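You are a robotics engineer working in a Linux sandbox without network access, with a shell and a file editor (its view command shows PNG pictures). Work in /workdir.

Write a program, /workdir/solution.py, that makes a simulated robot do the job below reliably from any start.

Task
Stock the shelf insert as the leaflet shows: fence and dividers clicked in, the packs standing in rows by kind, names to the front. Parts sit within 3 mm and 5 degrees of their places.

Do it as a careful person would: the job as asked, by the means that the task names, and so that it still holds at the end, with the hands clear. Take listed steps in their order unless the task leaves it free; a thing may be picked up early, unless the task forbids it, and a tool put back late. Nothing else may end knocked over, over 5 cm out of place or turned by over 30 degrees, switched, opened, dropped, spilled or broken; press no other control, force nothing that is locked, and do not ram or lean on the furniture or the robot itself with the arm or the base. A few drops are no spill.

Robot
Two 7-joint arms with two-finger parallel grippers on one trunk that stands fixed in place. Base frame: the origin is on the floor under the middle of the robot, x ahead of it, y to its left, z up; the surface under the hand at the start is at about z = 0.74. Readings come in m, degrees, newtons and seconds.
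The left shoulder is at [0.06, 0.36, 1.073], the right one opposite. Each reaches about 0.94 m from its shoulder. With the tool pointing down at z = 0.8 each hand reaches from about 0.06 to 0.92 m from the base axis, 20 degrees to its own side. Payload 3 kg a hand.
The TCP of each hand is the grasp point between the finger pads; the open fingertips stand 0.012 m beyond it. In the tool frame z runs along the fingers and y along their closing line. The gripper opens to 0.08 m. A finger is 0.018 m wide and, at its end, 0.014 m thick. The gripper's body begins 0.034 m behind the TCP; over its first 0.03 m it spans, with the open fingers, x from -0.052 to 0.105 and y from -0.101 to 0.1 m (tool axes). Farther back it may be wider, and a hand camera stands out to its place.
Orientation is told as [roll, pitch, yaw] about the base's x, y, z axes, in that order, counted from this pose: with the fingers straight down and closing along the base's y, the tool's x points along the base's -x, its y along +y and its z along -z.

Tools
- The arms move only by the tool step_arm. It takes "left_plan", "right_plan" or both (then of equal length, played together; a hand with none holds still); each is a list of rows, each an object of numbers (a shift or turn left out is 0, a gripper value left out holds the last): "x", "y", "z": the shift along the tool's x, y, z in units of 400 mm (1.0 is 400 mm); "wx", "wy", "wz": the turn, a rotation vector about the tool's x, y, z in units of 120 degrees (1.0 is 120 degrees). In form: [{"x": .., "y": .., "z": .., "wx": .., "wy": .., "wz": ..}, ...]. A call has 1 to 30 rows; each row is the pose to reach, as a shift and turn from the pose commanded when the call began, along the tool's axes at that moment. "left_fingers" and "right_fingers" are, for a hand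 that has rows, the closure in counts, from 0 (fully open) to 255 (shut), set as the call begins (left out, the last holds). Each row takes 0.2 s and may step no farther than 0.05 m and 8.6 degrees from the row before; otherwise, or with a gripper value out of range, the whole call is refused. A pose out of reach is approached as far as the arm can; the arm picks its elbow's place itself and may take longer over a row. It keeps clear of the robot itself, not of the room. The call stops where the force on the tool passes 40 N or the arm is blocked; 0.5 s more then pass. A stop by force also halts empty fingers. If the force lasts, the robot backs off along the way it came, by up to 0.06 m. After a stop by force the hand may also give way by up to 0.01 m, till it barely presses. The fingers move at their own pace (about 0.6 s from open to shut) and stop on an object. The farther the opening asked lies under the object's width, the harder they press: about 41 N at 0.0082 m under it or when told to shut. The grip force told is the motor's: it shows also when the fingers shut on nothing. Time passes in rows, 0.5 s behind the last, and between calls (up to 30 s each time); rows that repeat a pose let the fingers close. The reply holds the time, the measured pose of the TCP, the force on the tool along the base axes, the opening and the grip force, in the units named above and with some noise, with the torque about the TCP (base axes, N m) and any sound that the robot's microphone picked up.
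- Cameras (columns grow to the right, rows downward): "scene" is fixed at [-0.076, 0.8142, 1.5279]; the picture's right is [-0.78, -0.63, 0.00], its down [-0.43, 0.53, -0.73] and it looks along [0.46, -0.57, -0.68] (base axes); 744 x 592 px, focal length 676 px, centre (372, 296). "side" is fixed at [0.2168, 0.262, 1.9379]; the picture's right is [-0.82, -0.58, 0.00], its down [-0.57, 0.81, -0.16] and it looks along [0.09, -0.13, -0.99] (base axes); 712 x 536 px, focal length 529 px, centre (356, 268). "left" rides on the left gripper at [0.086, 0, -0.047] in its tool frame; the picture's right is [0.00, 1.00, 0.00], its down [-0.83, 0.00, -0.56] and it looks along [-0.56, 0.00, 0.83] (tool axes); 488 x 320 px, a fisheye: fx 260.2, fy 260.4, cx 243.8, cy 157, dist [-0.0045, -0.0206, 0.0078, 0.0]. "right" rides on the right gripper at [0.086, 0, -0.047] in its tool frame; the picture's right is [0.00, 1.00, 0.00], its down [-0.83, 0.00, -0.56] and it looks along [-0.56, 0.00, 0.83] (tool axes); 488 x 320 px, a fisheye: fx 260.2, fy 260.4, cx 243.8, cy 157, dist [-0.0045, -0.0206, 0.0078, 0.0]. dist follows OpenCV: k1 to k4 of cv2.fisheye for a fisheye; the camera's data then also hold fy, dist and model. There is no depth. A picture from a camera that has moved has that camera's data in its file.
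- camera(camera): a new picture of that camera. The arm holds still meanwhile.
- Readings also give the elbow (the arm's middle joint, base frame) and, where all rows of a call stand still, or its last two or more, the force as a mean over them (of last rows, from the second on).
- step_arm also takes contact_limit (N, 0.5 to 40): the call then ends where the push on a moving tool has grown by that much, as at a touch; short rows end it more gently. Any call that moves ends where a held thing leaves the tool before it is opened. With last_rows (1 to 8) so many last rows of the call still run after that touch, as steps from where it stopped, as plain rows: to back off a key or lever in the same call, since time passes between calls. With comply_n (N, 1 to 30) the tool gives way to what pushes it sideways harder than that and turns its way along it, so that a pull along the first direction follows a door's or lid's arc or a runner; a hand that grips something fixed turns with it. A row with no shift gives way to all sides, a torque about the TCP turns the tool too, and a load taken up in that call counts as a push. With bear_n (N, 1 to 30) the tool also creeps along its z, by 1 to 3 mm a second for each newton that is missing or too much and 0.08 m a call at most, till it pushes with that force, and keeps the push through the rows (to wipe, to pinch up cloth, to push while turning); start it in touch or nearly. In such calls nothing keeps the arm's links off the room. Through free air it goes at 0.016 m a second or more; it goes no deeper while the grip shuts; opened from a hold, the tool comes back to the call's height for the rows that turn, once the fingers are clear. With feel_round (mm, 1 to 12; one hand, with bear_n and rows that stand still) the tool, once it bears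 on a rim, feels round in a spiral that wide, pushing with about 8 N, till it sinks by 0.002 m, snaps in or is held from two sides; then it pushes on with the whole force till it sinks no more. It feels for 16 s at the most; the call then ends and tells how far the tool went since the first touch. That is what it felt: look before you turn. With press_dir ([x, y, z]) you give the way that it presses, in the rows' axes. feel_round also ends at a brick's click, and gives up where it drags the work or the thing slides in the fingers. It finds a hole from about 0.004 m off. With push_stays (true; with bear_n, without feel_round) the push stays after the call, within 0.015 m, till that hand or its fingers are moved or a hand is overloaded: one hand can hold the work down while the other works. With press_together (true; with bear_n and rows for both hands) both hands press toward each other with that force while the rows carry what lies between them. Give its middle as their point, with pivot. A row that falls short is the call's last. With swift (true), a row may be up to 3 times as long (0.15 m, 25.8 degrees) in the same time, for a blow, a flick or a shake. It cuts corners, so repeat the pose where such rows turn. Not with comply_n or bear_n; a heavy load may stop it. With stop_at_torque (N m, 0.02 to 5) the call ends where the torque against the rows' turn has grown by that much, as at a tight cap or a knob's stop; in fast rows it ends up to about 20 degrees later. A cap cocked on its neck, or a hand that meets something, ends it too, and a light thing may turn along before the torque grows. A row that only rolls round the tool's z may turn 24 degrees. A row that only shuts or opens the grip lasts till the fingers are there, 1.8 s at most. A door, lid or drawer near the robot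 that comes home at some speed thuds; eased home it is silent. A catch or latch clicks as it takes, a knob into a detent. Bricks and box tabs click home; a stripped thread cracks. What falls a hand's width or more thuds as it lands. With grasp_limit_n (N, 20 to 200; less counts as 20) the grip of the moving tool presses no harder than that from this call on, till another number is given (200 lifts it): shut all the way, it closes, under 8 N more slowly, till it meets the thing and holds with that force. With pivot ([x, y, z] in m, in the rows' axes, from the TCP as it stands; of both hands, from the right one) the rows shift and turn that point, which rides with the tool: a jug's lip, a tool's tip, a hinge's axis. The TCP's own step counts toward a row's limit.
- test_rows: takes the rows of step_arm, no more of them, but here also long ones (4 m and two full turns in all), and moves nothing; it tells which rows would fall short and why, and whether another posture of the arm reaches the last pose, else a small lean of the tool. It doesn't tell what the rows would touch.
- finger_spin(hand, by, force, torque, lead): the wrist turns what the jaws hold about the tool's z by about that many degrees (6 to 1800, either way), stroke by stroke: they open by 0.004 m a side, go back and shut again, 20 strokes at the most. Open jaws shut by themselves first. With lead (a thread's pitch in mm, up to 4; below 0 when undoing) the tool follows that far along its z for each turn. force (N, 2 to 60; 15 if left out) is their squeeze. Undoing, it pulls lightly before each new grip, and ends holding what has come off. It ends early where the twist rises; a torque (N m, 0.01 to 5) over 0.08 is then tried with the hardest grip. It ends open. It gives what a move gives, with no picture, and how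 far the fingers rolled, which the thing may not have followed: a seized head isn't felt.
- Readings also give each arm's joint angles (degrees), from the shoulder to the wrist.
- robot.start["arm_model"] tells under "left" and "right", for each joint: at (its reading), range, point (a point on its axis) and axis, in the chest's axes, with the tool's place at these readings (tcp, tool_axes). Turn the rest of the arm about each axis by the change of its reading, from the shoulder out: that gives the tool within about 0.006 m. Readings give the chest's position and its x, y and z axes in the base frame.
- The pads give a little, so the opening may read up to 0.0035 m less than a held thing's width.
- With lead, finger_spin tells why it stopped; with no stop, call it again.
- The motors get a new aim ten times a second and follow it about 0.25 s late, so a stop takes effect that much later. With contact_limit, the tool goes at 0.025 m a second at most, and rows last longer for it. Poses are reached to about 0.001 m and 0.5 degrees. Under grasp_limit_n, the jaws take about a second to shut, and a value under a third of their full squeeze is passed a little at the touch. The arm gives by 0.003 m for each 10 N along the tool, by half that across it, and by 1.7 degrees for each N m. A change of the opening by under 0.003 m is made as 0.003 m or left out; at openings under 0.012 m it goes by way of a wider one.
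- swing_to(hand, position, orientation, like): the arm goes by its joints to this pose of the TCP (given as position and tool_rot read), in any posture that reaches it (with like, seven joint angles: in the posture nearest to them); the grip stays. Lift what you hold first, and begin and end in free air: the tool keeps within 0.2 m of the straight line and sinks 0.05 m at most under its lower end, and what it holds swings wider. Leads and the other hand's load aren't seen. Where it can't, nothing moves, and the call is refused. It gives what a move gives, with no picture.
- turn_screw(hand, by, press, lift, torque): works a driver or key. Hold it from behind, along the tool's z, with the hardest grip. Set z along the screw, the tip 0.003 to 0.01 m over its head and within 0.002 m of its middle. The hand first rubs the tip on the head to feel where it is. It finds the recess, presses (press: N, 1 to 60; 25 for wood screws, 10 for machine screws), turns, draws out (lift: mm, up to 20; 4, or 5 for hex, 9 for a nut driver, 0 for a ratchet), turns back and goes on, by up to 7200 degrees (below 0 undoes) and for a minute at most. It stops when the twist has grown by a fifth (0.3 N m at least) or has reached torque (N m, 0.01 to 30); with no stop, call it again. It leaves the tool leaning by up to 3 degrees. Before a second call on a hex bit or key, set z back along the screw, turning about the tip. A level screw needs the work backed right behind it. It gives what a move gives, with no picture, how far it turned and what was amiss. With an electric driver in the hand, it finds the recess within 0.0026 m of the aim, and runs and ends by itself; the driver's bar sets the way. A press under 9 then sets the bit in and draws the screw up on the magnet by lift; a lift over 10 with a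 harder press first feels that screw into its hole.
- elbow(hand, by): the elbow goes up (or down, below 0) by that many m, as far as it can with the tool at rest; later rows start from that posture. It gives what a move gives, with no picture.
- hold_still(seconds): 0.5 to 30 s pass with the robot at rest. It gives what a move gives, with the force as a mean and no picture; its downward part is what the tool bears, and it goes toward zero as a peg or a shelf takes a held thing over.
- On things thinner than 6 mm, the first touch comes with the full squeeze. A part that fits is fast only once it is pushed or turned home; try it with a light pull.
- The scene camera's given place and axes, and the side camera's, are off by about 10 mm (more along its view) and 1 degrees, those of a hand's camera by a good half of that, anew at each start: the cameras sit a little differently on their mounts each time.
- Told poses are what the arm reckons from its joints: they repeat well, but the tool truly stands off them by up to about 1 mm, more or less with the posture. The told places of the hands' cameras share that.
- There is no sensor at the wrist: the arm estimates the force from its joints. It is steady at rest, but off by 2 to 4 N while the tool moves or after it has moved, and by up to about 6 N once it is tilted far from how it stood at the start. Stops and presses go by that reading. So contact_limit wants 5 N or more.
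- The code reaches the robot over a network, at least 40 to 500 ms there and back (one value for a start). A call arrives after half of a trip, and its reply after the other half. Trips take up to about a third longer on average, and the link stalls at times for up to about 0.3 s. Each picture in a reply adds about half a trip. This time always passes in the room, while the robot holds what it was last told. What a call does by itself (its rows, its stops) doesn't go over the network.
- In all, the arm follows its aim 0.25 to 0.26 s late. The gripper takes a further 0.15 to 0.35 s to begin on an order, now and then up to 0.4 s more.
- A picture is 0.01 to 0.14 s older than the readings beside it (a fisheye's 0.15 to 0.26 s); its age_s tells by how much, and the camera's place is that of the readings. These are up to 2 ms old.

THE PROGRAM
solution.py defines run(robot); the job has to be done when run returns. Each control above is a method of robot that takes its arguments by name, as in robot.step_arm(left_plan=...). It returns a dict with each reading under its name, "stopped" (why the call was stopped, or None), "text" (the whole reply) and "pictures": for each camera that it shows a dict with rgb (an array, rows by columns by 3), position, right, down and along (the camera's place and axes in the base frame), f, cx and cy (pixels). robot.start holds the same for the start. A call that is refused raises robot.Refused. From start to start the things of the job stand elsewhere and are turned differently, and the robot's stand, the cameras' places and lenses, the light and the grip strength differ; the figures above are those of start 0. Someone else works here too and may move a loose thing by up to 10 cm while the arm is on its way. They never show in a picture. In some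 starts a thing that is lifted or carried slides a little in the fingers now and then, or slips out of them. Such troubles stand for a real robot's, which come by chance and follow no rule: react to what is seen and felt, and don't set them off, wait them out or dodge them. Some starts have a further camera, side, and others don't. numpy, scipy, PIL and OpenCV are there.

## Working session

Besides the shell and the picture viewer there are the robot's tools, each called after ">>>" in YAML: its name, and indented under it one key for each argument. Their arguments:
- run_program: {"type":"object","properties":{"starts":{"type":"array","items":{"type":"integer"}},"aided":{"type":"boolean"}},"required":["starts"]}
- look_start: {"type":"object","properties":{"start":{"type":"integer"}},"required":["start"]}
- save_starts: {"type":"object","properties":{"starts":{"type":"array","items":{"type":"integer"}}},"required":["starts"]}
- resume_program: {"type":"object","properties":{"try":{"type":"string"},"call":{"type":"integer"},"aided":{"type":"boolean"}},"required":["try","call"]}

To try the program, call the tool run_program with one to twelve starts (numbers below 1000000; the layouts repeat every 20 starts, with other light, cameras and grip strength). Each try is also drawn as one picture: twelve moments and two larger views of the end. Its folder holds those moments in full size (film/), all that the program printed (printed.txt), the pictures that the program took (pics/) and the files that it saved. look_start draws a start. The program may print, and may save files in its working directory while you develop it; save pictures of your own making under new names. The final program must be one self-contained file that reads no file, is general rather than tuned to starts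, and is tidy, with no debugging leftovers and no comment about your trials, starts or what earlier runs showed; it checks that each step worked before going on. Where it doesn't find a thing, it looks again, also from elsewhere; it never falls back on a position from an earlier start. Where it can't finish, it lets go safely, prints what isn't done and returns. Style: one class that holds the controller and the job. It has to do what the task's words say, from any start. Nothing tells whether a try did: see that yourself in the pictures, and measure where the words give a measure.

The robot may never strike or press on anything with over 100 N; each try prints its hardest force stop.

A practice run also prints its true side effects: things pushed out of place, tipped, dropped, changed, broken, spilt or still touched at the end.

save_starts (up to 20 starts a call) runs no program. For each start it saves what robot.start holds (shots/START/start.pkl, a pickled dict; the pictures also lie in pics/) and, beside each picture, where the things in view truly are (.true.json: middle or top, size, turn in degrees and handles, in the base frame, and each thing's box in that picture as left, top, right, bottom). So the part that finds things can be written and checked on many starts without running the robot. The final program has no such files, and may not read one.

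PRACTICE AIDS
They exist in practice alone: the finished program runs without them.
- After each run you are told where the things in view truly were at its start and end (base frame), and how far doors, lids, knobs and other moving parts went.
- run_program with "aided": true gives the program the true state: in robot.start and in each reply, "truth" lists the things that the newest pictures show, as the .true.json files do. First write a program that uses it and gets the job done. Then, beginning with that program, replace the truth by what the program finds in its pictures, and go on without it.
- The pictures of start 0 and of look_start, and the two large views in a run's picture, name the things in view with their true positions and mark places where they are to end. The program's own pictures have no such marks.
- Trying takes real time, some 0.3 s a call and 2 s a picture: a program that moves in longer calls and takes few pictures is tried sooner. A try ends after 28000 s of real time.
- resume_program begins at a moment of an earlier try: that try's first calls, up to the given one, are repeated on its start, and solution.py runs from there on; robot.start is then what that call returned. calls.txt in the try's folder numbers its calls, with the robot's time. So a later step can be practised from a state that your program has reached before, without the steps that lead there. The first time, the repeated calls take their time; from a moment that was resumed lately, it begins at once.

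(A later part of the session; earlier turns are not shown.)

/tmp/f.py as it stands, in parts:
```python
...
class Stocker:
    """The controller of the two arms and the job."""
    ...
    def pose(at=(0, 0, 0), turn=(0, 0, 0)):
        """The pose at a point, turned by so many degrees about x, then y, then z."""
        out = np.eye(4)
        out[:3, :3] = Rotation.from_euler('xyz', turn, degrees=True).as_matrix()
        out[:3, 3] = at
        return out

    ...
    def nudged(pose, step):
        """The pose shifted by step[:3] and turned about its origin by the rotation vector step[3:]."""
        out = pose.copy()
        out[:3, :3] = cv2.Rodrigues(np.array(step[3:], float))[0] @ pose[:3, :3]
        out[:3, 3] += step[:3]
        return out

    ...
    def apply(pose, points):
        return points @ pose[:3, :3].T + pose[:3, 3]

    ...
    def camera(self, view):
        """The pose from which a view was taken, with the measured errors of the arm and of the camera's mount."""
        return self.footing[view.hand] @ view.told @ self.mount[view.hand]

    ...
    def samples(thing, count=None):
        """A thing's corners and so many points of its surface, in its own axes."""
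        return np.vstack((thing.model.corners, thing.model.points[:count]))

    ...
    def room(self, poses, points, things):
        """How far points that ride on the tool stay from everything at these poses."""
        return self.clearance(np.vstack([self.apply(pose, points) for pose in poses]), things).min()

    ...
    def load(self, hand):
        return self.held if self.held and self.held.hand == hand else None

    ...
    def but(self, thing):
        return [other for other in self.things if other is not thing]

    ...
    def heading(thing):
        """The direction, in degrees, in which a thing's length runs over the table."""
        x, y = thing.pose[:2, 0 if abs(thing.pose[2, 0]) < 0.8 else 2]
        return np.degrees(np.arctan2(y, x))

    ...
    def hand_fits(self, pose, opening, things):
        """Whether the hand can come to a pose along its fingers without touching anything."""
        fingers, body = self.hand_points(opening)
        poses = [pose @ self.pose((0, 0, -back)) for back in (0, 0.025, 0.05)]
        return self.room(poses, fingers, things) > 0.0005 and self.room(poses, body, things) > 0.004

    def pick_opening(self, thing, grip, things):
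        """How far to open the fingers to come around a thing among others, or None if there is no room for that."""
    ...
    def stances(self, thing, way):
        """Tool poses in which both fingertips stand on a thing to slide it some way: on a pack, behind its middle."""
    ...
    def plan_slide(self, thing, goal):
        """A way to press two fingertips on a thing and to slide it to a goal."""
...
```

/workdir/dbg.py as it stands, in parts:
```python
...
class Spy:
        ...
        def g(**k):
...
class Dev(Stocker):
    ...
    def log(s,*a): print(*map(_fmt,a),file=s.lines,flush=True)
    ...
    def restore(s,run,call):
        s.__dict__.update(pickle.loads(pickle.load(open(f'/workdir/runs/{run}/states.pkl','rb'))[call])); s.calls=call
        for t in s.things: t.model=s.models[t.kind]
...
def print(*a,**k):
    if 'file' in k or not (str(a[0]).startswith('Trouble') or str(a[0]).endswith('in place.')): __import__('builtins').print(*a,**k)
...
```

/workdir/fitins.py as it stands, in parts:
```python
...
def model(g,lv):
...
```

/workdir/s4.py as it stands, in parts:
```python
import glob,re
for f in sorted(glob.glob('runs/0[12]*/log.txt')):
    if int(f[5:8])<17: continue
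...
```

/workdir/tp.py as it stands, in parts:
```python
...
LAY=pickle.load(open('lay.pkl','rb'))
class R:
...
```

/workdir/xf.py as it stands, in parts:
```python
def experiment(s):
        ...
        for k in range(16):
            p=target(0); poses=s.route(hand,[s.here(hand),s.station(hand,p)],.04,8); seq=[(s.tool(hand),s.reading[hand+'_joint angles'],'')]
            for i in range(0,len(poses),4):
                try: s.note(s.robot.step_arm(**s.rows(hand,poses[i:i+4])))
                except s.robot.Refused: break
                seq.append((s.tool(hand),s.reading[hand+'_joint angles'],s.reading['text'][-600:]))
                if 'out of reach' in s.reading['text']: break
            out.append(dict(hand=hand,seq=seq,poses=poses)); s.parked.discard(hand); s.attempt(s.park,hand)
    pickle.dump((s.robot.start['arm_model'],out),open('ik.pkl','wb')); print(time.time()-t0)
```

```bash
cd /workdir && grep -E "^(==|examine|hover|TROUBLE|SLIP|GONE|plan|no |short|took|PUT|slide|SLID|handover|UNSEEN|TURNED)" runs/027_start2034/log.txt | cut -c1-125 | head -64
```

```text
== fence [0.595 -0.081 0.758] 101.9 pic 30
examine fence (0.86 0.87 1 0.21 True 0) inf err[0.6 -0.6 0 -0.1]
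examine fence (0.81 0.83 0.85 0.42 True 0) inf err[0.2 -0.1 0 -0.1]
plan right 0.41 0 0.004 0.016 [0 0 0.014] [0.14 0 -0.99] [(0 0 -1) (0.343 -0 0.78)]
hover (0.78 0.8 0.88 0.6 True 0) err[0.1 -0.2 0 -0.1] [-0.1 -0.1 0 0 0 -0]
took 0.0036
SLIP fence [0.596 -0.08 0.866] from [0.595 -0.08 0.758]
TROUBLE the fence slipped out of the fingers 158.4 pic 33
== fence [0.62 -0.081 0.745] 177.1 pic 36
examine fence (0.92 0.92 1 0.3 True 0) inf err[0.9 -0.3 0.5 -0.3]tilt101
examine fence (0.9 0.91 1 0.61 True 0) inf err[0.8 -0.2 0.5 -0.3]tilt101
no plan True 0
no plan False 0
no plan True 0
no plan False 0
no handover 0
no plan False 2112
examine divider (0.61 0.73 0.87 0.25 True 0) inf err[-0.5 -0.1 0 0.3]
examine divider (0.61 0.74 0.9 0.47 True 0) inf err[-0.1 -0.1 0 0.5]
plan left 0.3 0 0.004 0.011 [0 0 0.027] [0 0 -1] [(0 0 -1) (0.485 0.467 0.793)]
hover (0.68 0.78 0.81 0.62 True 0) err[-1.7 -1 0 0.2] [-1.6 -0.9 0 0 0 -0.3]
took 0.0033
PUT divider (0.96 0.97 0.98 0.15 True 0) [0.0019 0.1038] err[-0.8 2.9 0 -0.1] TRUE[0.2 -1.1 0 180 0]
== fence [0.62 -0.081 0.745] 253.7 pic 42
examine fence (0.9 0.92 1 0.3 True 0) inf err[1 0.3 0.5 -0.5]tilt101
examine fence (0.87 0.89 1 0.61 True 0) inf err[0.8 0.3 0.5 -0.4]tilt101
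no plan True 0
no plan False 0
no plan True 0
no plan False 0
no handover 0
no plan False 2112
examine day (0.87 0.89 0.65 0.45 True 0.94) 0.1366 err[0.5 0.4 0.5 0.3]
plan right -0.11 0 0.034 0.026 [0 0 0.025] [0 0 -1] [(0 0 -1) (0.605 -0.493 0.805)]
hover (0.86 0.89 0.64 0.75 True 0.94) err[-0 0.4 0.5 -0.1] [-0.5 -0 0 0 0 -0.4]
took 0.0345
PUT day (0.87 0.9 0.51 0.3 True 0.69) [0.0013 0.4637] err[-0.1 -0.1 0.5 -0.5] TRUE[0.3 -1.1 -0.5 -60 0]
== fence [0.62 -0.081 0.745] 329.2 pic 47
examine fence (0.9 0.91 1 0.3 True 0) inf err[0.8 0.3 0.5 -0.2]tilt101
examine fence (0.87 0.88 1 0.61 True 0) inf err[0.8 0.3 0.5 -0.2]tilt101
no plan True 0
no plan False 0
no plan True 0
no plan False 0
no handover 0
no plan False 1972
examine divider (0.8 0.85 0.99 0.24 True 0) inf err[0.1 -1.2 0 0.3]
examine divider (0.79 0.84 0.99 0.47 True 0) inf err[-0.3 -1.2 0 0.4]
plan left 0.18 0 0.004 0.011 [0 0 0.027] [0 0 -1] [(0 0 -1) (0.765 0.347 0.793)]
hover (0.81 0.85 0.96 0.62 True 0) err[-0.1 -1.6 0 0.3] [0.2 -0.4 0 0 0 -0.1]
took 0.0033
PUT divider (0.93 0.94 1 0.15 True 0) [0.0021 0.3161] err[-0.9 -3 0 0.3] TRUE[1.2 1 0 -30 0]
== fence [0.62 -0.081 0.745] 395.2 pic 53
examine fence (0.9 0.91 1 0.3 True 0) inf err[1 0.3 0.5 -0.5]tilt101
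examine fence (0.87 0.89 1 0.61 True 0) inf err[1 0.1 0.5 -0.4]tilt101
no plan True 0
no plan False 0
no plan True 0
no plan False 0
no handover 0
no plan False 1410
examine liner (0.88 0.88 0.97 0.35 True 0) 0.04767 err[-0.3 -0.7 0 0.8]
plan right -0.44 0 0.045 0.026 [0 0 0.02] [0 0 -1] [(0 0 -1) (0.765 -0.433 0.794)]
hover (0.9 0.91 0.97 0.75 True 0) err[0.1 -0.5 0 0.2] [0.4 0.2 0 0 0 -0.6]
```

View /workdir/runs/027_start2034/film.png

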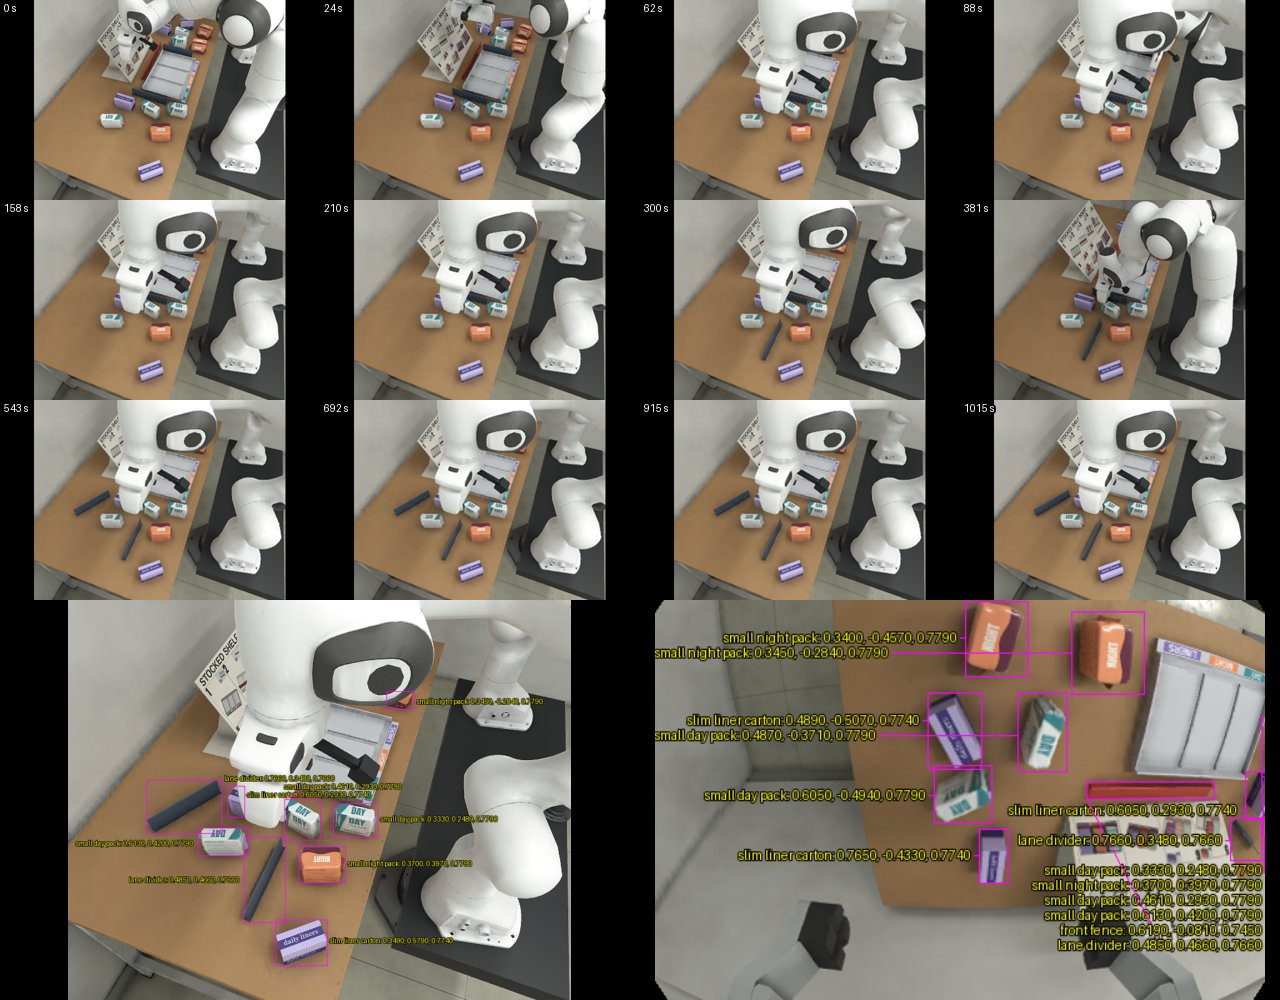

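```bash
cd /workdir && grep -E "^(==|TROUBLE|SLIP|GONE|plan|no h|short|PUT|slide|handover|UNSEEN|TURNED|down|FORCE|SHORT|lying|hover|THUD)" runs/027_start2030/log.txt | sed -n '/SLIP day \[0.448/,/SLIP night/p' | cut -c1-170 | head -50
```

```text
SLIP day [0.448 0.218 0.898] from [0.482 0.399 0.78]
TROUBLE the day slipped out of the fingers 631 pic 94
lying 90 0.63 [0.479 0.165 0.771]
lying -90 0.4879 [0.289 0.06 0.771]
== day [0.371 0.166 0.794] 719.2 pic 111
slide [-1.5 -1 0 0 0 1.8] 0.0002 (0.5 0.2 -0.9)
== day [0.638 0.398 0.78] 779.9 pic 114
plan left -0.5 0 0.034 0.02 [0 0 0.031] [0 0 -1] [(-0.208 -0 -0.978) (0.425 0.165 0.827)]
hover (0.82 0.86 0.63 0.83 True 0.93) err[1.1 0.8 0.5 -0.6] [0.1 0.6 0 0 0 -1.4]
down -0.0001
PUT day (0.82 0.91 0.65 0.39 True 0.92) [0.0014 1.352] err[0.1 -1 0.5 -1.5] TRUE[-1.4 2 -0.5 -87 0]
== day [0.576 -0.218 0.78] 813.2 pic 117
plan right -0.56 0 0.034 0.02 [0 0 0.031] [0 0 -1] [(-0.208 -0 -0.978) (0.466 0.165 0.827)]
hover (0.82 0.89 0.68 0.73 True 0.93) err[0.8 0.7 0.5 -0.2] [-0.1 -0.9 0 0 0 -0.2]
down 0.0002
PUT day (0.61 0.83 0.67 0.32 True 0.76) [0.0013 0.0211] err[0.4 -2 0.5 -0.9] TRUE[-1.5 1 -0.5 -89 0]
== day [0.534 -0.311 0.78] 851 pic 120
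plan right -0.41 0 0.034 0.02 [0 0 0.031] [0 0 -1] [(-0.208 -0 -0.978) (0.507 0.165 0.827)]
hover (0.75 0.82 0.6 0.73 True 0.87) err[1.1 -0.7 0.5 0.3] [0.8 0 0 0 0 -0.2]
down 0.0001
PUT day (0.83 0.87 0.6 0.31 True 0.81) [0.0016 1.273] err[-0.1 -1.8 0.5 -1.1] TRUE[1.4 2 -0.5 -90 0]
== day [0.494 0.165 0.794] 885.5 pic 123
slide [-1.6 -1.3 0 0 0 1.3] 0.0002 (-0.6 0.1 -0.4)
== day [0.383 0.283 0.757] 929.2 pic 126
no handover 0
slide [-60.7 0.2 -0 -0 0 -17.2] 0.0012 (-3.2 -0.6 4.6)
== day [0.323 0.285 0.757] 993.6 pic 129
handover right 5.81 0 0.079 0.012 [(-0.259 -0.966 -0) (0.029 0.017 0)] [(0.866 0 -0.5) (-0.033 0 0.019)] [-0.26 0.48 -0.84] [0.82 -0.5 -0.27]
hover (0.89 0.93 0.63 0.96 True 0) err[1 -0 0 -0]tilt90 [-0.1 0.2 0 0 0 -0.2]
plan left 6.25 0 0.034 0.018 [-0.039 0 0.036] [0.82 -0.5 -0.27] [(0.433 0.75 -0.5) (0.528 0.482 0.816)]
hover (0.16 0.89 0.3 0.27 True 0) err[8.4 -3.1 0.6 -3.4]tilt89 [9.1 -4.8 1.2 -0.9 -1.5 -4.3]
TROUBLE something is in the way of the day 1112 pic 133
down 0.0136
TROUBLE the left arm fell short: stopped in row 3 (left hand): the arm was blocked (forearm on something outside); the 1126 pic 133
TROUBLE the left arm fell short: stopped in row 2 (left hand): the arm was blocked (forearm on something outside); the 1127 pic 133
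== day [0.543 0.499 0.78] 1150 pic 136
plan left 0.14 0 0.034 0.01 [-0.012 0 0.041] [0 0 -1] [(-0.156 -0 -0.988) (0.546 0.177 0.837)]
hover (0.88 0.91 0.65 0.69 True 0.93) err[-0.1 1.8 0.5 -0.4] [0.5 -0 0 0 0 0.6]
down 0.0019
PUT day (0.85 0.92 0.71 0.35 True 0.93) [0.0041 1.478] err[-2.7 -4.1 0.5 -1.4] TRUE[0.3 2.3 -0.5 -87 0]
== day [0.526 0.162 0.794] 1245 pic 153
slide [0.4 -2.3 -0 0 0 -0.9] 0.0002 (1 -1.4 -0.2)
== night [0.36 -0.235 0.78] 1290 pic 156
plan left -0.46 0 0.055 0.02 [0 0 0.031] [0 0 -1] [(0 0 -1) (0.382 0.046 0.825)]
hover (0.77 0.85 0.34 0.4 True 0.9) err[2.3 0.3 0.5 -0.2] [0.7 0.8 0 0 0 0.3]
down 0.0004
PUT night (0.74 0.76 0.34 0.39 True 0.89) [0.0007 0.0028] err[0 -0.5 0.5 -0.2] TRUE[0.7 0.9 -0.5 -89 0]
== night [0.323 0.419 0.78] 1335 pic 159
plan left 1.49 0 0.055 0.01 [-0.009 0 0.041] [-0.2 0.06 -0.98] [(-0.099 -0.209 -0.973) (0.458 0.056 0.837)]
hover (0.59 0.81 0.55 0.72 True 0.91) err[0.2 0.5 0.5 -0.1] [-0.1 -1.3 0 0 0 -0.5]
```

```bash
cd /workdir && grep -E "^(==|TROUBLE|SLIP|GONE|no h|short|PUT|slide|SLID|handover|UNSEEN|TURNED|FORCE|SHORT|THUD|final|anchor|took)" runs/027_start2030/log.txt | sed -n '/SLIP night/,$p' | sed -E 's/^(PUT [a-z]+|SLID|final [a-z]+) \([^)]*\)/\1/' | cut -c1-120 | grep -v "^took" | head -64
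```

```text
SLIP night [0.485 -0.309 0.897] from [0.408 -0.406 0.78]
TROUBLE the night slipped out of the fingers 1426 pic 167
== night [0.364 -0.401 0.768] 1446 pic 170
handover right 12.28 0 0.079 0.026 [(-0.707 -0.707 -0) (0.018 0.018 0)] [(0.866 0 -0.5) (-0.032 0 0.018)] [0.55 0.78 -0.
SHORT right 1500 20 (advance advance stock hand_over) (0.5081 -0.0425 1.051) (124.1 -43 -92.1 153.7 -4.1 -32.5 -189.3) :
TROUBLE the right arm fell short: out of reach 1500 pic 173
PUT night [0.0026 0.7889] err[-0.1 -2.7 -0.5 0.3]tilt90 TRUE[1.1 0.9 0.5 -77 90]
== night [0.489 -0.266 0.768] 1532 pic 174
handover right 6.28 0 0.079 0.012 [(-0.259 -0.966 -0) (0.031 0.027 0)] [(0.866 0 -0.5) (-0.032 0 0.018)] [-0.19 0.49 -0.
PUT night [0.0019 0.448] err[2.4 -1 0.5 -1.6] TRUE[-2.5 1.4 -0.5 2 0]
== night [0.626 0.497 0.78] 1632 pic 179
PUT night [0.0083 1.443] err[-1.1 -0.4 0.5 1.3] TRUE[9.3 0.6 -0.5 -89 0]
== night [0.524 0.049 0.794] 1668 pic 182
slide [-7.9 -0.3 0 0 0 -0.4] -0.0001 (0 -0.1 0.1)
SLID err[0.5 0.2 0.5 -0.1] [0.0025 0.1261] TRUE[3.3 -0.4 -0.5 -89 0]
== night [0.519 0.047 0.794] 1700 pic 185
slide [-2.1 1.4 0 0 0 -0.1] 0.0001 (-1 -0.9 1)
SLID err[0.3 0.9 0.5 -0.6] [0.0016 0.5436] TRUE[1.3 1.6 -0.5 -88 0]
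== liner [0.294 -0.474 0.774] 1729 pic 188
PUT liner [0.0007 0.2067] err[-0.1 -1.3 0 0] TRUE[0.3 1.1 0 -89 0]
== liner [0.53 -0.46 0.774] 1794 pic 191
PUT liner [0.0096 0.087] err[-0.2 -1.5 0 -0.1] TRUE[9.1 -0.8 0 -89 0]
== liner [0.434 -0.069 0.788] 1832 pic 194
slide [-9.8 1.9 -0 0 0 -0] 0.0001 (0.6 0.6 2.2)
SLID err[0.8 0.5 0 -0.2] [0.0014 0.0182] TRUE[-0.9 0.2 0 -89 0]
== liner [0.493 0.35 0.774] 1866 pic 197
PUT liner [0.0023 0.2808] err[-0.3 -0.6 0 0.1] TRUE[-2.1 -0.7 0 -89 0]
== liner [0.474 -0.067 0.788] 1903 pic 200
slide [2 1.5 -0 0 0 -0.3] 0.0006 (1.4 2.2 0.5)
SLID err[0.6 0.5 0 -0.3] [0.0007 0.0689] TRUE[-0.1 0.3 0 -89 0]
== liner [0.335 0.528 0.774] 1943 pic 203
PUT liner [0.0062 0.1601] err[1.1 -0.8 0 -0.3] TRUE[4.7 0.4 0 -89 0]
== liner [0.534 -0.066 0.788] 1985 pic 206
slide [-4.4 0.1 -0 0 0 0.2] 0.0004 (0.1 0.9 0.2)
SLID err[0.1 -0.2 0 -0.3] [0.0005 0.1095] TRUE[0.7 1.4 0 -89 0]
anchor 14 6 0.68 [0.15 -0.22 0.02] err[1.7 0.9 0 -0.2]
final liner err[-0.7 -0.5 0 -0.4] True
final liner err[0.7 -0.3 0 0.2] True
final liner err[0.6 -0 0 -0.1] False
final liner err[-0.7 -0.6 0 -0.2] True
final night err[-0.3 -0.1 0.5 -0] True
final night err[-0.8 -0.8 0.5 0.3] True
final day err[-0.2 -0 0.5 -1.6] False
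final day err[-0.2 -0.1 0.5 -1.6] False
final day err[-8.5 -1.1 -4.9 3]tilt42 False
final day err[-6.4 -6.9 1.5 19.6]tilt44 False
final day err[-0.4 -0.5 0.5 -0.2] True
final night err[-1 -0.2 0.5 -0] True
== day [0.334 0.152 0.794] 2157 pic 232
TURNED False (0.57 0.79 0.13 1.02 False 0.65) err[1.5 4.9 1.5 179.8]tilt44
handover right 4 0 0.034 0.026 [(0 0 1) (-0 0 -0.025)] [(-0.866 -0 -0.5) (0.033 0 0.019)] [0.01 0.85 -0.53] [0.36 -0.84 
TROUBLE the day has moved 2227 pic 236
== day [0.326 0.15 0.794] 2237 pic 236
TURNED False (0.81 0.87 0.05 1.2 False 0) err[1.7 -0.8 1.5 0.1]tilt44
handover right 4.69 0 0.034 0.026 [(0 0 1) (-0 0 -0.025)] [(-0.866 -0 -0.5) (0.033 0 0.019)] [0.86 0.44 -0.26] [-0.61 -0
TROUBLE the day has moved 2309 pic 241
== day [0.326 0.144 0.794] 2319 pic 241
TURNED False (0.6 0.79 0.09 0.72 False 0) err[1 -5.8 1.5 -179.9]tilt44
handover right 5.67 0 0.034 0.026 [(0 0 1) (-0 0 -0.025)] [(-0.866 -0 -0.5) (0.033 0 0.005)] [0.01 0.84 -0.54] [0.55 -0.
TROUBLE the day has moved 2365 pic 244
== day [0.326 0.148 0.794] 2375 pic 244
TURNED False (0.8 0.86 0.06 1.22 False 0) err[-2.3 -0.8 1.5 3.6]tilt44
handover right 4.46 0 0.034 0.026 [(0 0 1) (-0 0 -0.025)] [(-0.866 -0 -0.5) (0.033 0 0.019)] [-0.57 0.47 -0.68] [0.88 -0
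TROUBLE the fingers did not take the day 2460 pic 249
```

View /workdir/runs/027_start2030/film.png

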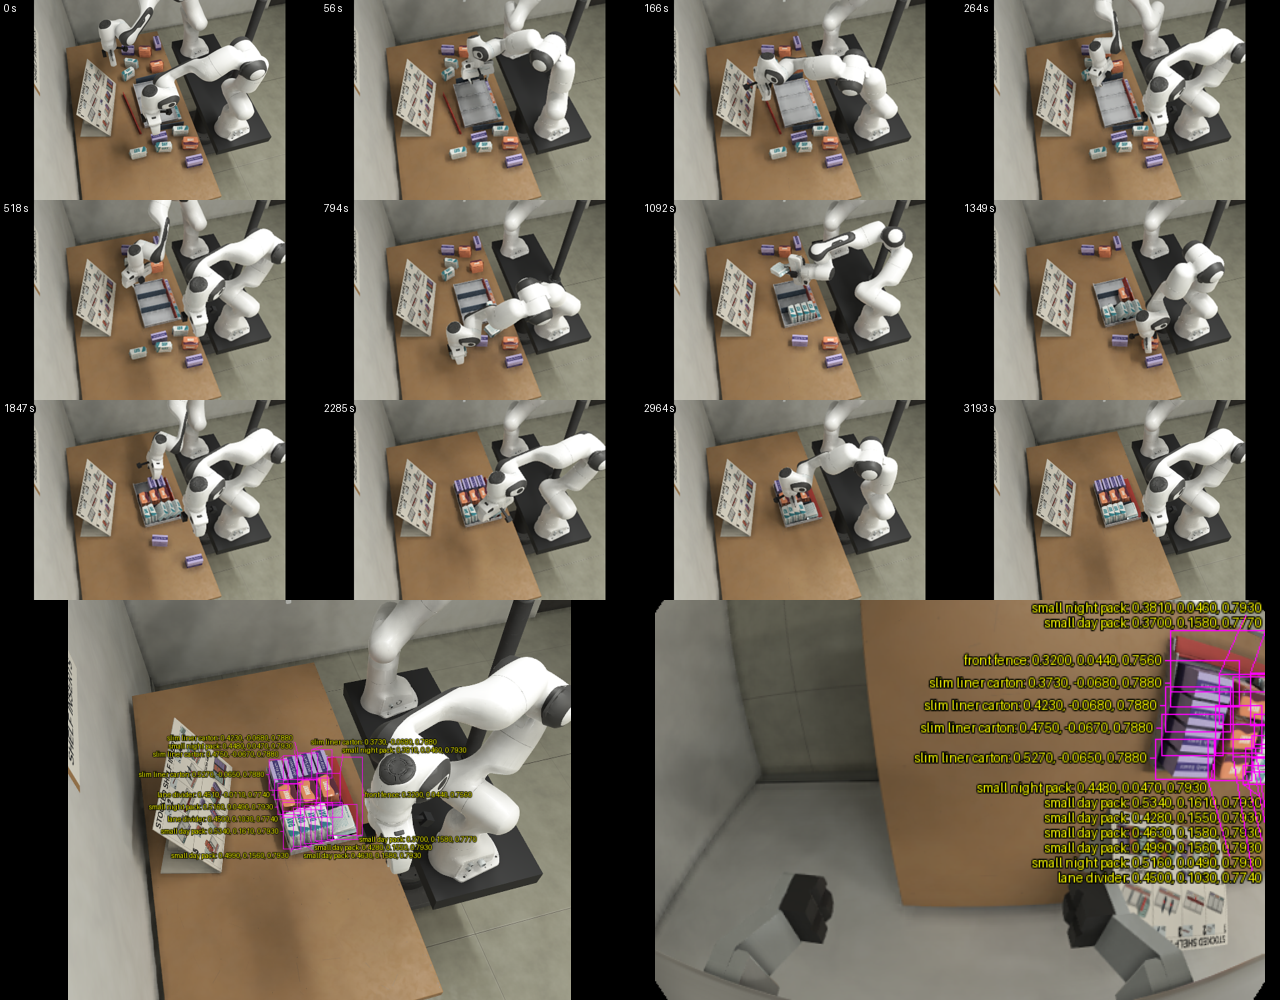

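```bash
cd /workdir && cat > s5.py <<'E'
from dev import *
import re
np.set_printoptions(precision=3,suppress=True)
st=pickle.load(open('shots/0/start.pkl','rb')); m=st['arm_model']['left']
print({k:(v if k!='joints' else '') for k,v in m.items()} if isinstance(m,dict) else '')
for j in (m['joints'] if 'joints' in m else m): print(j)
out=[]
for f in sorted(glob.glob('runs/0[12]*/log.txt')):
    if int(f[5:8])<17: continue
    L=[l.strip() for l in open(f) if re.match(r'(plan|TROUBLE|PUT|####)',l)]
    for i,l in enumerate(L):
        if l.startswith('plan'):
            x=np.array(re.findall(r'-?[\d.]+(?:e-?\d+)?',l[l.rindex('[('):]),float); z,p=x[:3],x[3:]
            th=np.degrees(np.arccos(-z[2]))
            if th>50: out.append((round(p[2]-.21*z[2]-.088*np.sin(np.radians(th)),3),round(th),f[5:19],L[i+1][:50] if i+1<len(L) else ''))
for o in sorted(out)[:14]: print(*o)
print(len(out))
E
python s5.py; grep -n "def clearance" -A22 src/b_geom.py; grep -l "blocked" runs/0*/log.txt
```

```text
{'at': [3.15, -13.57, 4.63, 136.63, 1.38, 56.91, 7.0], 'range': [[-164.0, 164.0], [-99.0, 99.0], [-164.0, 164.0], [6.0, 174.0], [-164.0, 164.0], [-33.0, 179.0], [-209.0, 119.0]], 'point': [[0.06, 0.36, 0.0], [0.06, 0.36, 0.0], [-0.014, 0.3641, 0.3072], [0.0654, 0.353, 0.3265], [0.4292, 0.3069, 0.1859], [0.4292, 0.3069, 0.1859], [0.5165, 0.2962, 0.0789]], 'axis': [[0.0, 0.0, -1.0], [0.055, 0.9985, 0.0], [0.2343, -0.0129, -0.9721], [0.1331, 0.9909, 0.0189], [-0.8316, 0.1013, 0.5461], [0.1201, 0.9928, -0.0012], [0.0004, 0.0012, 1.0]], 'slides': [False, False, False, False, False, False, False], 'tcp': [0.5165, 0.296, -0.0211], 'tool_axes': [[-1.0, -0.0019, 0.0004], [-0.0019, 1.0, -0.0012], [-0.0004, -0.0012, -1.0]]}
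at
range
point
axis
slides
tcp
tool_axes
0.758 75 024_start323/l PUT liner (0.92 0.93 0.93 0.36 0.87 0) [0.0013 0.1
0.758 75 024_start328/l PUT liner (0.92 0.93 0.98 0.35 0.91 0) [0.0012 0.0
0.758 75 024_start328/l TROUBLE the right arm fell short[-85.7, -57.9, 100
0.82 60 024_start312/l PUT night (0.8 0.88 0.43 0.41 0.86 0 0.95) [0.0041
0.823 60 020_start113/l TROUBLE the left arm fell short 1686 pic 191
0.823 60 022_start137/l PUT liner (0.92 0.92 0.94 0.39 0.87 0) [0.0007 0.5
0.827 60 023_start205/l PUT night (0.83 0.9 0.49 0.42 0.92 0 0.96) [0.0006
0.827 60 026_start5017/ PUT night (0.86 0.91 0.44 0.39 True 0.96) [0.0029 
0.828 60 026_start5013/ PUT day (0.91 0.93 0.66 0.3 True 0.94) [0.0017 0.6
0.841 60 023_start206/l PUT day (0.94 0.95 0.81 0.28 1.23 0 0.94) [0.0027 
0.841 60 026_start5019/ TROUBLE the night slipped out of the fingers 1374 
0.845 60 026_start5021/ PUT day (0.89 0.92 0.68 0.3 True 0.93) [0.0046 1.5
0.845 60 027_start2027/ TROUBLE the left arm fell short: out of reach 957.
0.845 60 027_start2030/ TROUBLE something is in the way of the day 1112 pi
15
147:    def clearance(self, points, things):
148-        """How far each point stays from the table and from the things."""
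149-        gap = points[:, 2] - TABLE_Z
150-        for thing in things:
151-            local = (points - thing.pose[:3, 3]) @ thing.pose[:3, :3]
152-            near = np.flatnonzero(((local > thing.model.low - 0.04) & (local < thing.model.high + 0.04)).all(1))
153-            for planes, _ in thing.model.parts:
154-                gap[near] = np.minimum(gap[near], (local[near] @ planes[:, :3].T + planes[:, 3]).max(1))
155-        return gap
156-
157-    # ------------------------------------------------------------------ cameras
158-
159-    def camera(self, view):
160-        """The pose from which a view was taken, with the measured errors of the arm and of the camera's mount."""
161-        return self.footing[view.hand] @ view.told @ self.mount[view.hand]
162-
163-    @staticmethod
164-    def project(lens, points):
165-        """Pixels of points given in the axes of a fisheye camera."""
166-        radius = np.hypot(points[..., 0], points[..., 1]) + 1e-9
167-        angle = np.minimum(np.arctan2(radius, points[..., 2]), 1.4)
168-        k, square = lens['dist'], angle * angle
169-        scale = angle * (1 + square * (k[0] + square * (k[1] + square * (k[2] + square * k[3])))) / radius
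runs/027_start2030/log.txt
```

```bash
cd /workdir && cat > st.py <<'E'
from tp import *
np.set_printoptions(precision=3,suppress=True)
def state(run,k,L=None):
    st=pickle.load(open(f'runs/{run}/states.pkl','rb')); c=sorted(st)[k] if k<0 or k not in st else k
    s=Stocker(R()); s.use=s.park=lambda h:None; s.log=lambda *a:(L.append(a) if L is not None else None)
    s.__dict__.update(pickle.loads(st[c])); s.footing=dict.fromkeys(M.SIDES,np.eye(4))
    for t in s.things: t.model=s.models[t.kind]
    return s,c,sorted(st)
def draw(s,name='v/m.png',extra=()):
    im=np.full((520,900,3),255,'u1'); P=lambda p:np.int32(np.c_[450-p[:,1]*600,(1.05-p[:,0])*600])
    for t in list(s.things)+list(extra):
        c=s.apply(t.pose,t.model.corners); cv2.polylines(im,[cv2.convexHull(P(c))],True,(0,0,0) if t in s.things else (0,0,255),1)
        cv2.putText(im,t.kind[:3],tuple(P(t.pose[None,:3,3])[0]),0,.4,(255,0,0))
    cv2.imwrite(name,im)
E
cat > s6.py <<'E'
from st import *
s,c,cs=state('027_start2034',-1); print(cs[:8])
for t in s.things:
    if t.kind in('leaflet','insert','fence'): print(t.kind,t.pose[:3,3],s.heading(t),t.pose[:3,2])
lf=next(t for t in s.things if t.kind=='leaflet'); print(s.apply(lf.pose,lf.model.corners))
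t=next(t for t in s.things if t.kind=='fence'); others=s.but(t)
print([ (x['centre'],x['yaw'],x['size']) for x in LAY[14] if 'leaflet' in x['name']])
grips=[g for g in s.grips('fence',False) if (t.pose@g.taken)[2,2]<-.9 and np.array_equal(g.pose,g.taken) and s.pick_opening(t,g,[])]
print(len(grips))
for d in np.arange(-.3,.31,.05):
    goal=s.nudged(t.pose,(*(t.pose[:3,0]*d),0,0,0))
    print(round(d,2),goal[:2,3],sum(s.hand_fits(goal@g.taken,g.width+.011,others) for g in grips),round(s.room([goal],s.samples(t,500)[s.apply(t.pose,s.samples(t,500))[:,2]>.7435],others),4),bool(s.plan_slide(t,goal)))
print([ (p[:3,2].round(2),s.hand_fits(p,.03,others)) for p in s.stances(t,np.array((0,.1,0)))][:12])
E
python s6.py
```

```text
[0, 78, 96, 105, 137, 168, 196, 225]
insert [ 0.435 -0.     0.74 ] -89.99246273478198 [0. 0. 1.]
leaflet [ 0.732 -0.068  0.873] -86.76788706202888 [0. 0. 1.]
fence [ 0.62  -0.081  0.745] 91.67485692622897 [ 0.98   0.029 -0.196]
[[ 0.643  0.137  0.74 ]
 [ 0.797  0.146  0.74 ]
 [ 0.797  0.146  1.006]
 [ 0.667 -0.282  0.74 ]
 [ 0.821 -0.273  0.74 ]
 [ 0.821 -0.273  1.006]]
[([0.751, -0.068, 0.873], -87.0, [0.42, 0.193, 0.265])]
10
-0.3 [ 0.629 -0.381] 0 -0.0145 False
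-0.25 [ 0.627 -0.331] 0 -0.011 False
-0.2 [ 0.626 -0.281] 0 0.0035 False
-0.15 [ 0.624 -0.231] 0 0.0035 True
-0.1 [ 0.623 -0.181] 0 0.0035 True
-0.05 [ 0.621 -0.131] 0 0.0035 True
-0.0 [ 0.62  -0.081] 0 0.0035 True
0.05 [ 0.618 -0.031] 0 0.0035 True
0.1 [0.617 0.019] 0 0.0035 True
0.15 [0.615 0.069] 0 0.0035 True
0.2 [0.614 0.119] 0 -0.0165 True
0.25 [0.613 0.169] 0 -0.0164 False
0.3 [0.611 0.219] 0 -0.0164 False
[(array([ 0.,  0., -1.]), np.False_), (array([ 0.33, -0.08, -0.94]), np.False_), (array([-0.33,  0.08, -0.94]), np.False_), (array([ 0.56, -0.13, -0.82]), np.False_), (array([-0.56,  0.13, -0.82]), np.False_), (array([ 0.,  0., -1.]), np.False_), (array([ 0.34,  0.01, -0.94]), np.False_), (array([-0.34, -0.01, -0.94]), np.False_), (array([ 0.57,  0.02, -0.82]), np.False_), (array([-0.57, -0.02, -0.82]), np.False_), (array([ 0.,  0., -1.]), np.False_), (array([ 0.33,  0.1 , -0.94]), np.False_)]
```

```bash
cd /workdir && awk '$2>1100 && $2<1130' runs/027_start2030/calls.txt | cut -c1-110; cp solution.py dev_027.py; cat > solution.py <<'E'
def run(robot):
    r=robot.start
    print(r['left_position'],r['left_tool_rot'],r['left_joint angles'],r['left_elbow'],r['stopped'])
    robot.camera(camera='scene'); robot.camera(camera='right')
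E
```

```text
567 1104.6 s step_arm
568 1106.2 s step_arm
569 1110.1 s step_arm
570 1111.5 s step_arm
571 1112.3 s test_rows
572 1114.7 s step_arm
573 1120.0 s step_arm
574 1121.2 s step_arm
575 1123.0 s step_arm
576 1124.6 s step_arm
577 1125.9 s step_arm
578 1127.2 s step_arm
579 1127.5 s test_rows
```

>>> resume_program:
  try: "027_start2030"
  call: 577

```text
start 2030: the program ran to its end; ended at 1127 s after 2 calls; force stops 0; side effects: small day is still touched; small day is still touched; picture: runs/028_start2030/film.png
truly, at the start (base frame, m): small day pack middle [0.353, 0.322, 0.779], turned -12.0 degrees; slim liner carton middle [0.492, 0.33, 0.774], turned 0.0 degrees; small night pack middle [0.322, 0.418, 0.779], turned 163.0 degrees; small day pack middle [0.482, 0.399, 0.779], turned 168.0 degrees; slim liner carton middle [0.335, 0.528, 0.774], turned 178.0 degrees; small day pack middle [0.637, 0.397, 0.779], turned -1.0 degrees; small night pack middle [0.358, -0.235, 0.779], turned -1.0 degrees; small day pack middle [0.574, -0.219, 0.779], turned -155.0 degrees; slim liner carton middle [0.291, -0.474, 0.774], turned 88.0 degrees; small day pack middle [0.532, -0.312, 0.779], turned -26.0 degrees; small night pack middle [0.405, -0.405, 0.779], turned -16.0 degrees; slim liner carton middle [0.527, -0.46, 0.774], turned 161.0 degrees; front fence middle [0.616, 0.092, 0.758], turned -82.0 degrees; lane divider middle [0.413, 0.26, 0.766], turned -95.0 degrees; lane divider middle [0.432, -0.155, 0.766], turned -88.0 degrees; shelf insert leaflet middle [0.818, -0.003, 0.873], turned -105.0 degrees
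truly, at the end (base frame, m): small day pack middle [0.359, 0.162, 0.796], turned -90.0 degrees; slim liner carton middle [0.492, 0.35, 0.774], turned -18.0 degrees; small night pack middle [0.322, 0.418, 0.779], turned 163.0 degrees; small day pack middle [0.543, 0.498, 0.779], turned 55.0 degrees; slim liner carton middle [0.335, 0.528, 0.774], turned 178.0 degrees; small day pack middle [0.395, 0.16, 0.796], turned -89.0 degrees; small night pack middle [0.358, -0.235, 0.779], turned -1.0 degrees; small day pack middle [0.434, 0.152, 0.797], turned -84.0 degrees; slim liner carton middle [0.291, -0.474, 0.774], turned 88.0 degrees; small day pack middle [0.486, 0.153, 0.794], turned -73.0 degrees; small night pack middle [0.405, -0.405, 0.779], turned -16.0 degrees; slim liner carton middle [0.527, -0.46, 0.774], turned 161.0 degrees; front fence middle [0.342, 0.048, 0.766], turned -90.0 degrees; lane divider middle [0.452, 0.103, 0.774], turned -90.0 degrees; lane divider middle [0.452, -0.009, 0.774], turned -90.0 degrees; shelf insert middle [0.434, 0.048, 0.761], turned -90.0 degrees
[0.5192, 0.4699, 0.8449] [4.9, 60.8, -114.4] [-98.5, -76.4, 125.4, 140.9, 97.2, -3.6, -164.9] [0.1729, 0.0551, 1.1011] stopped in row 3 (left hand): the arm was blocked (forearm on something outside); the commanded pose is now the measured one
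```

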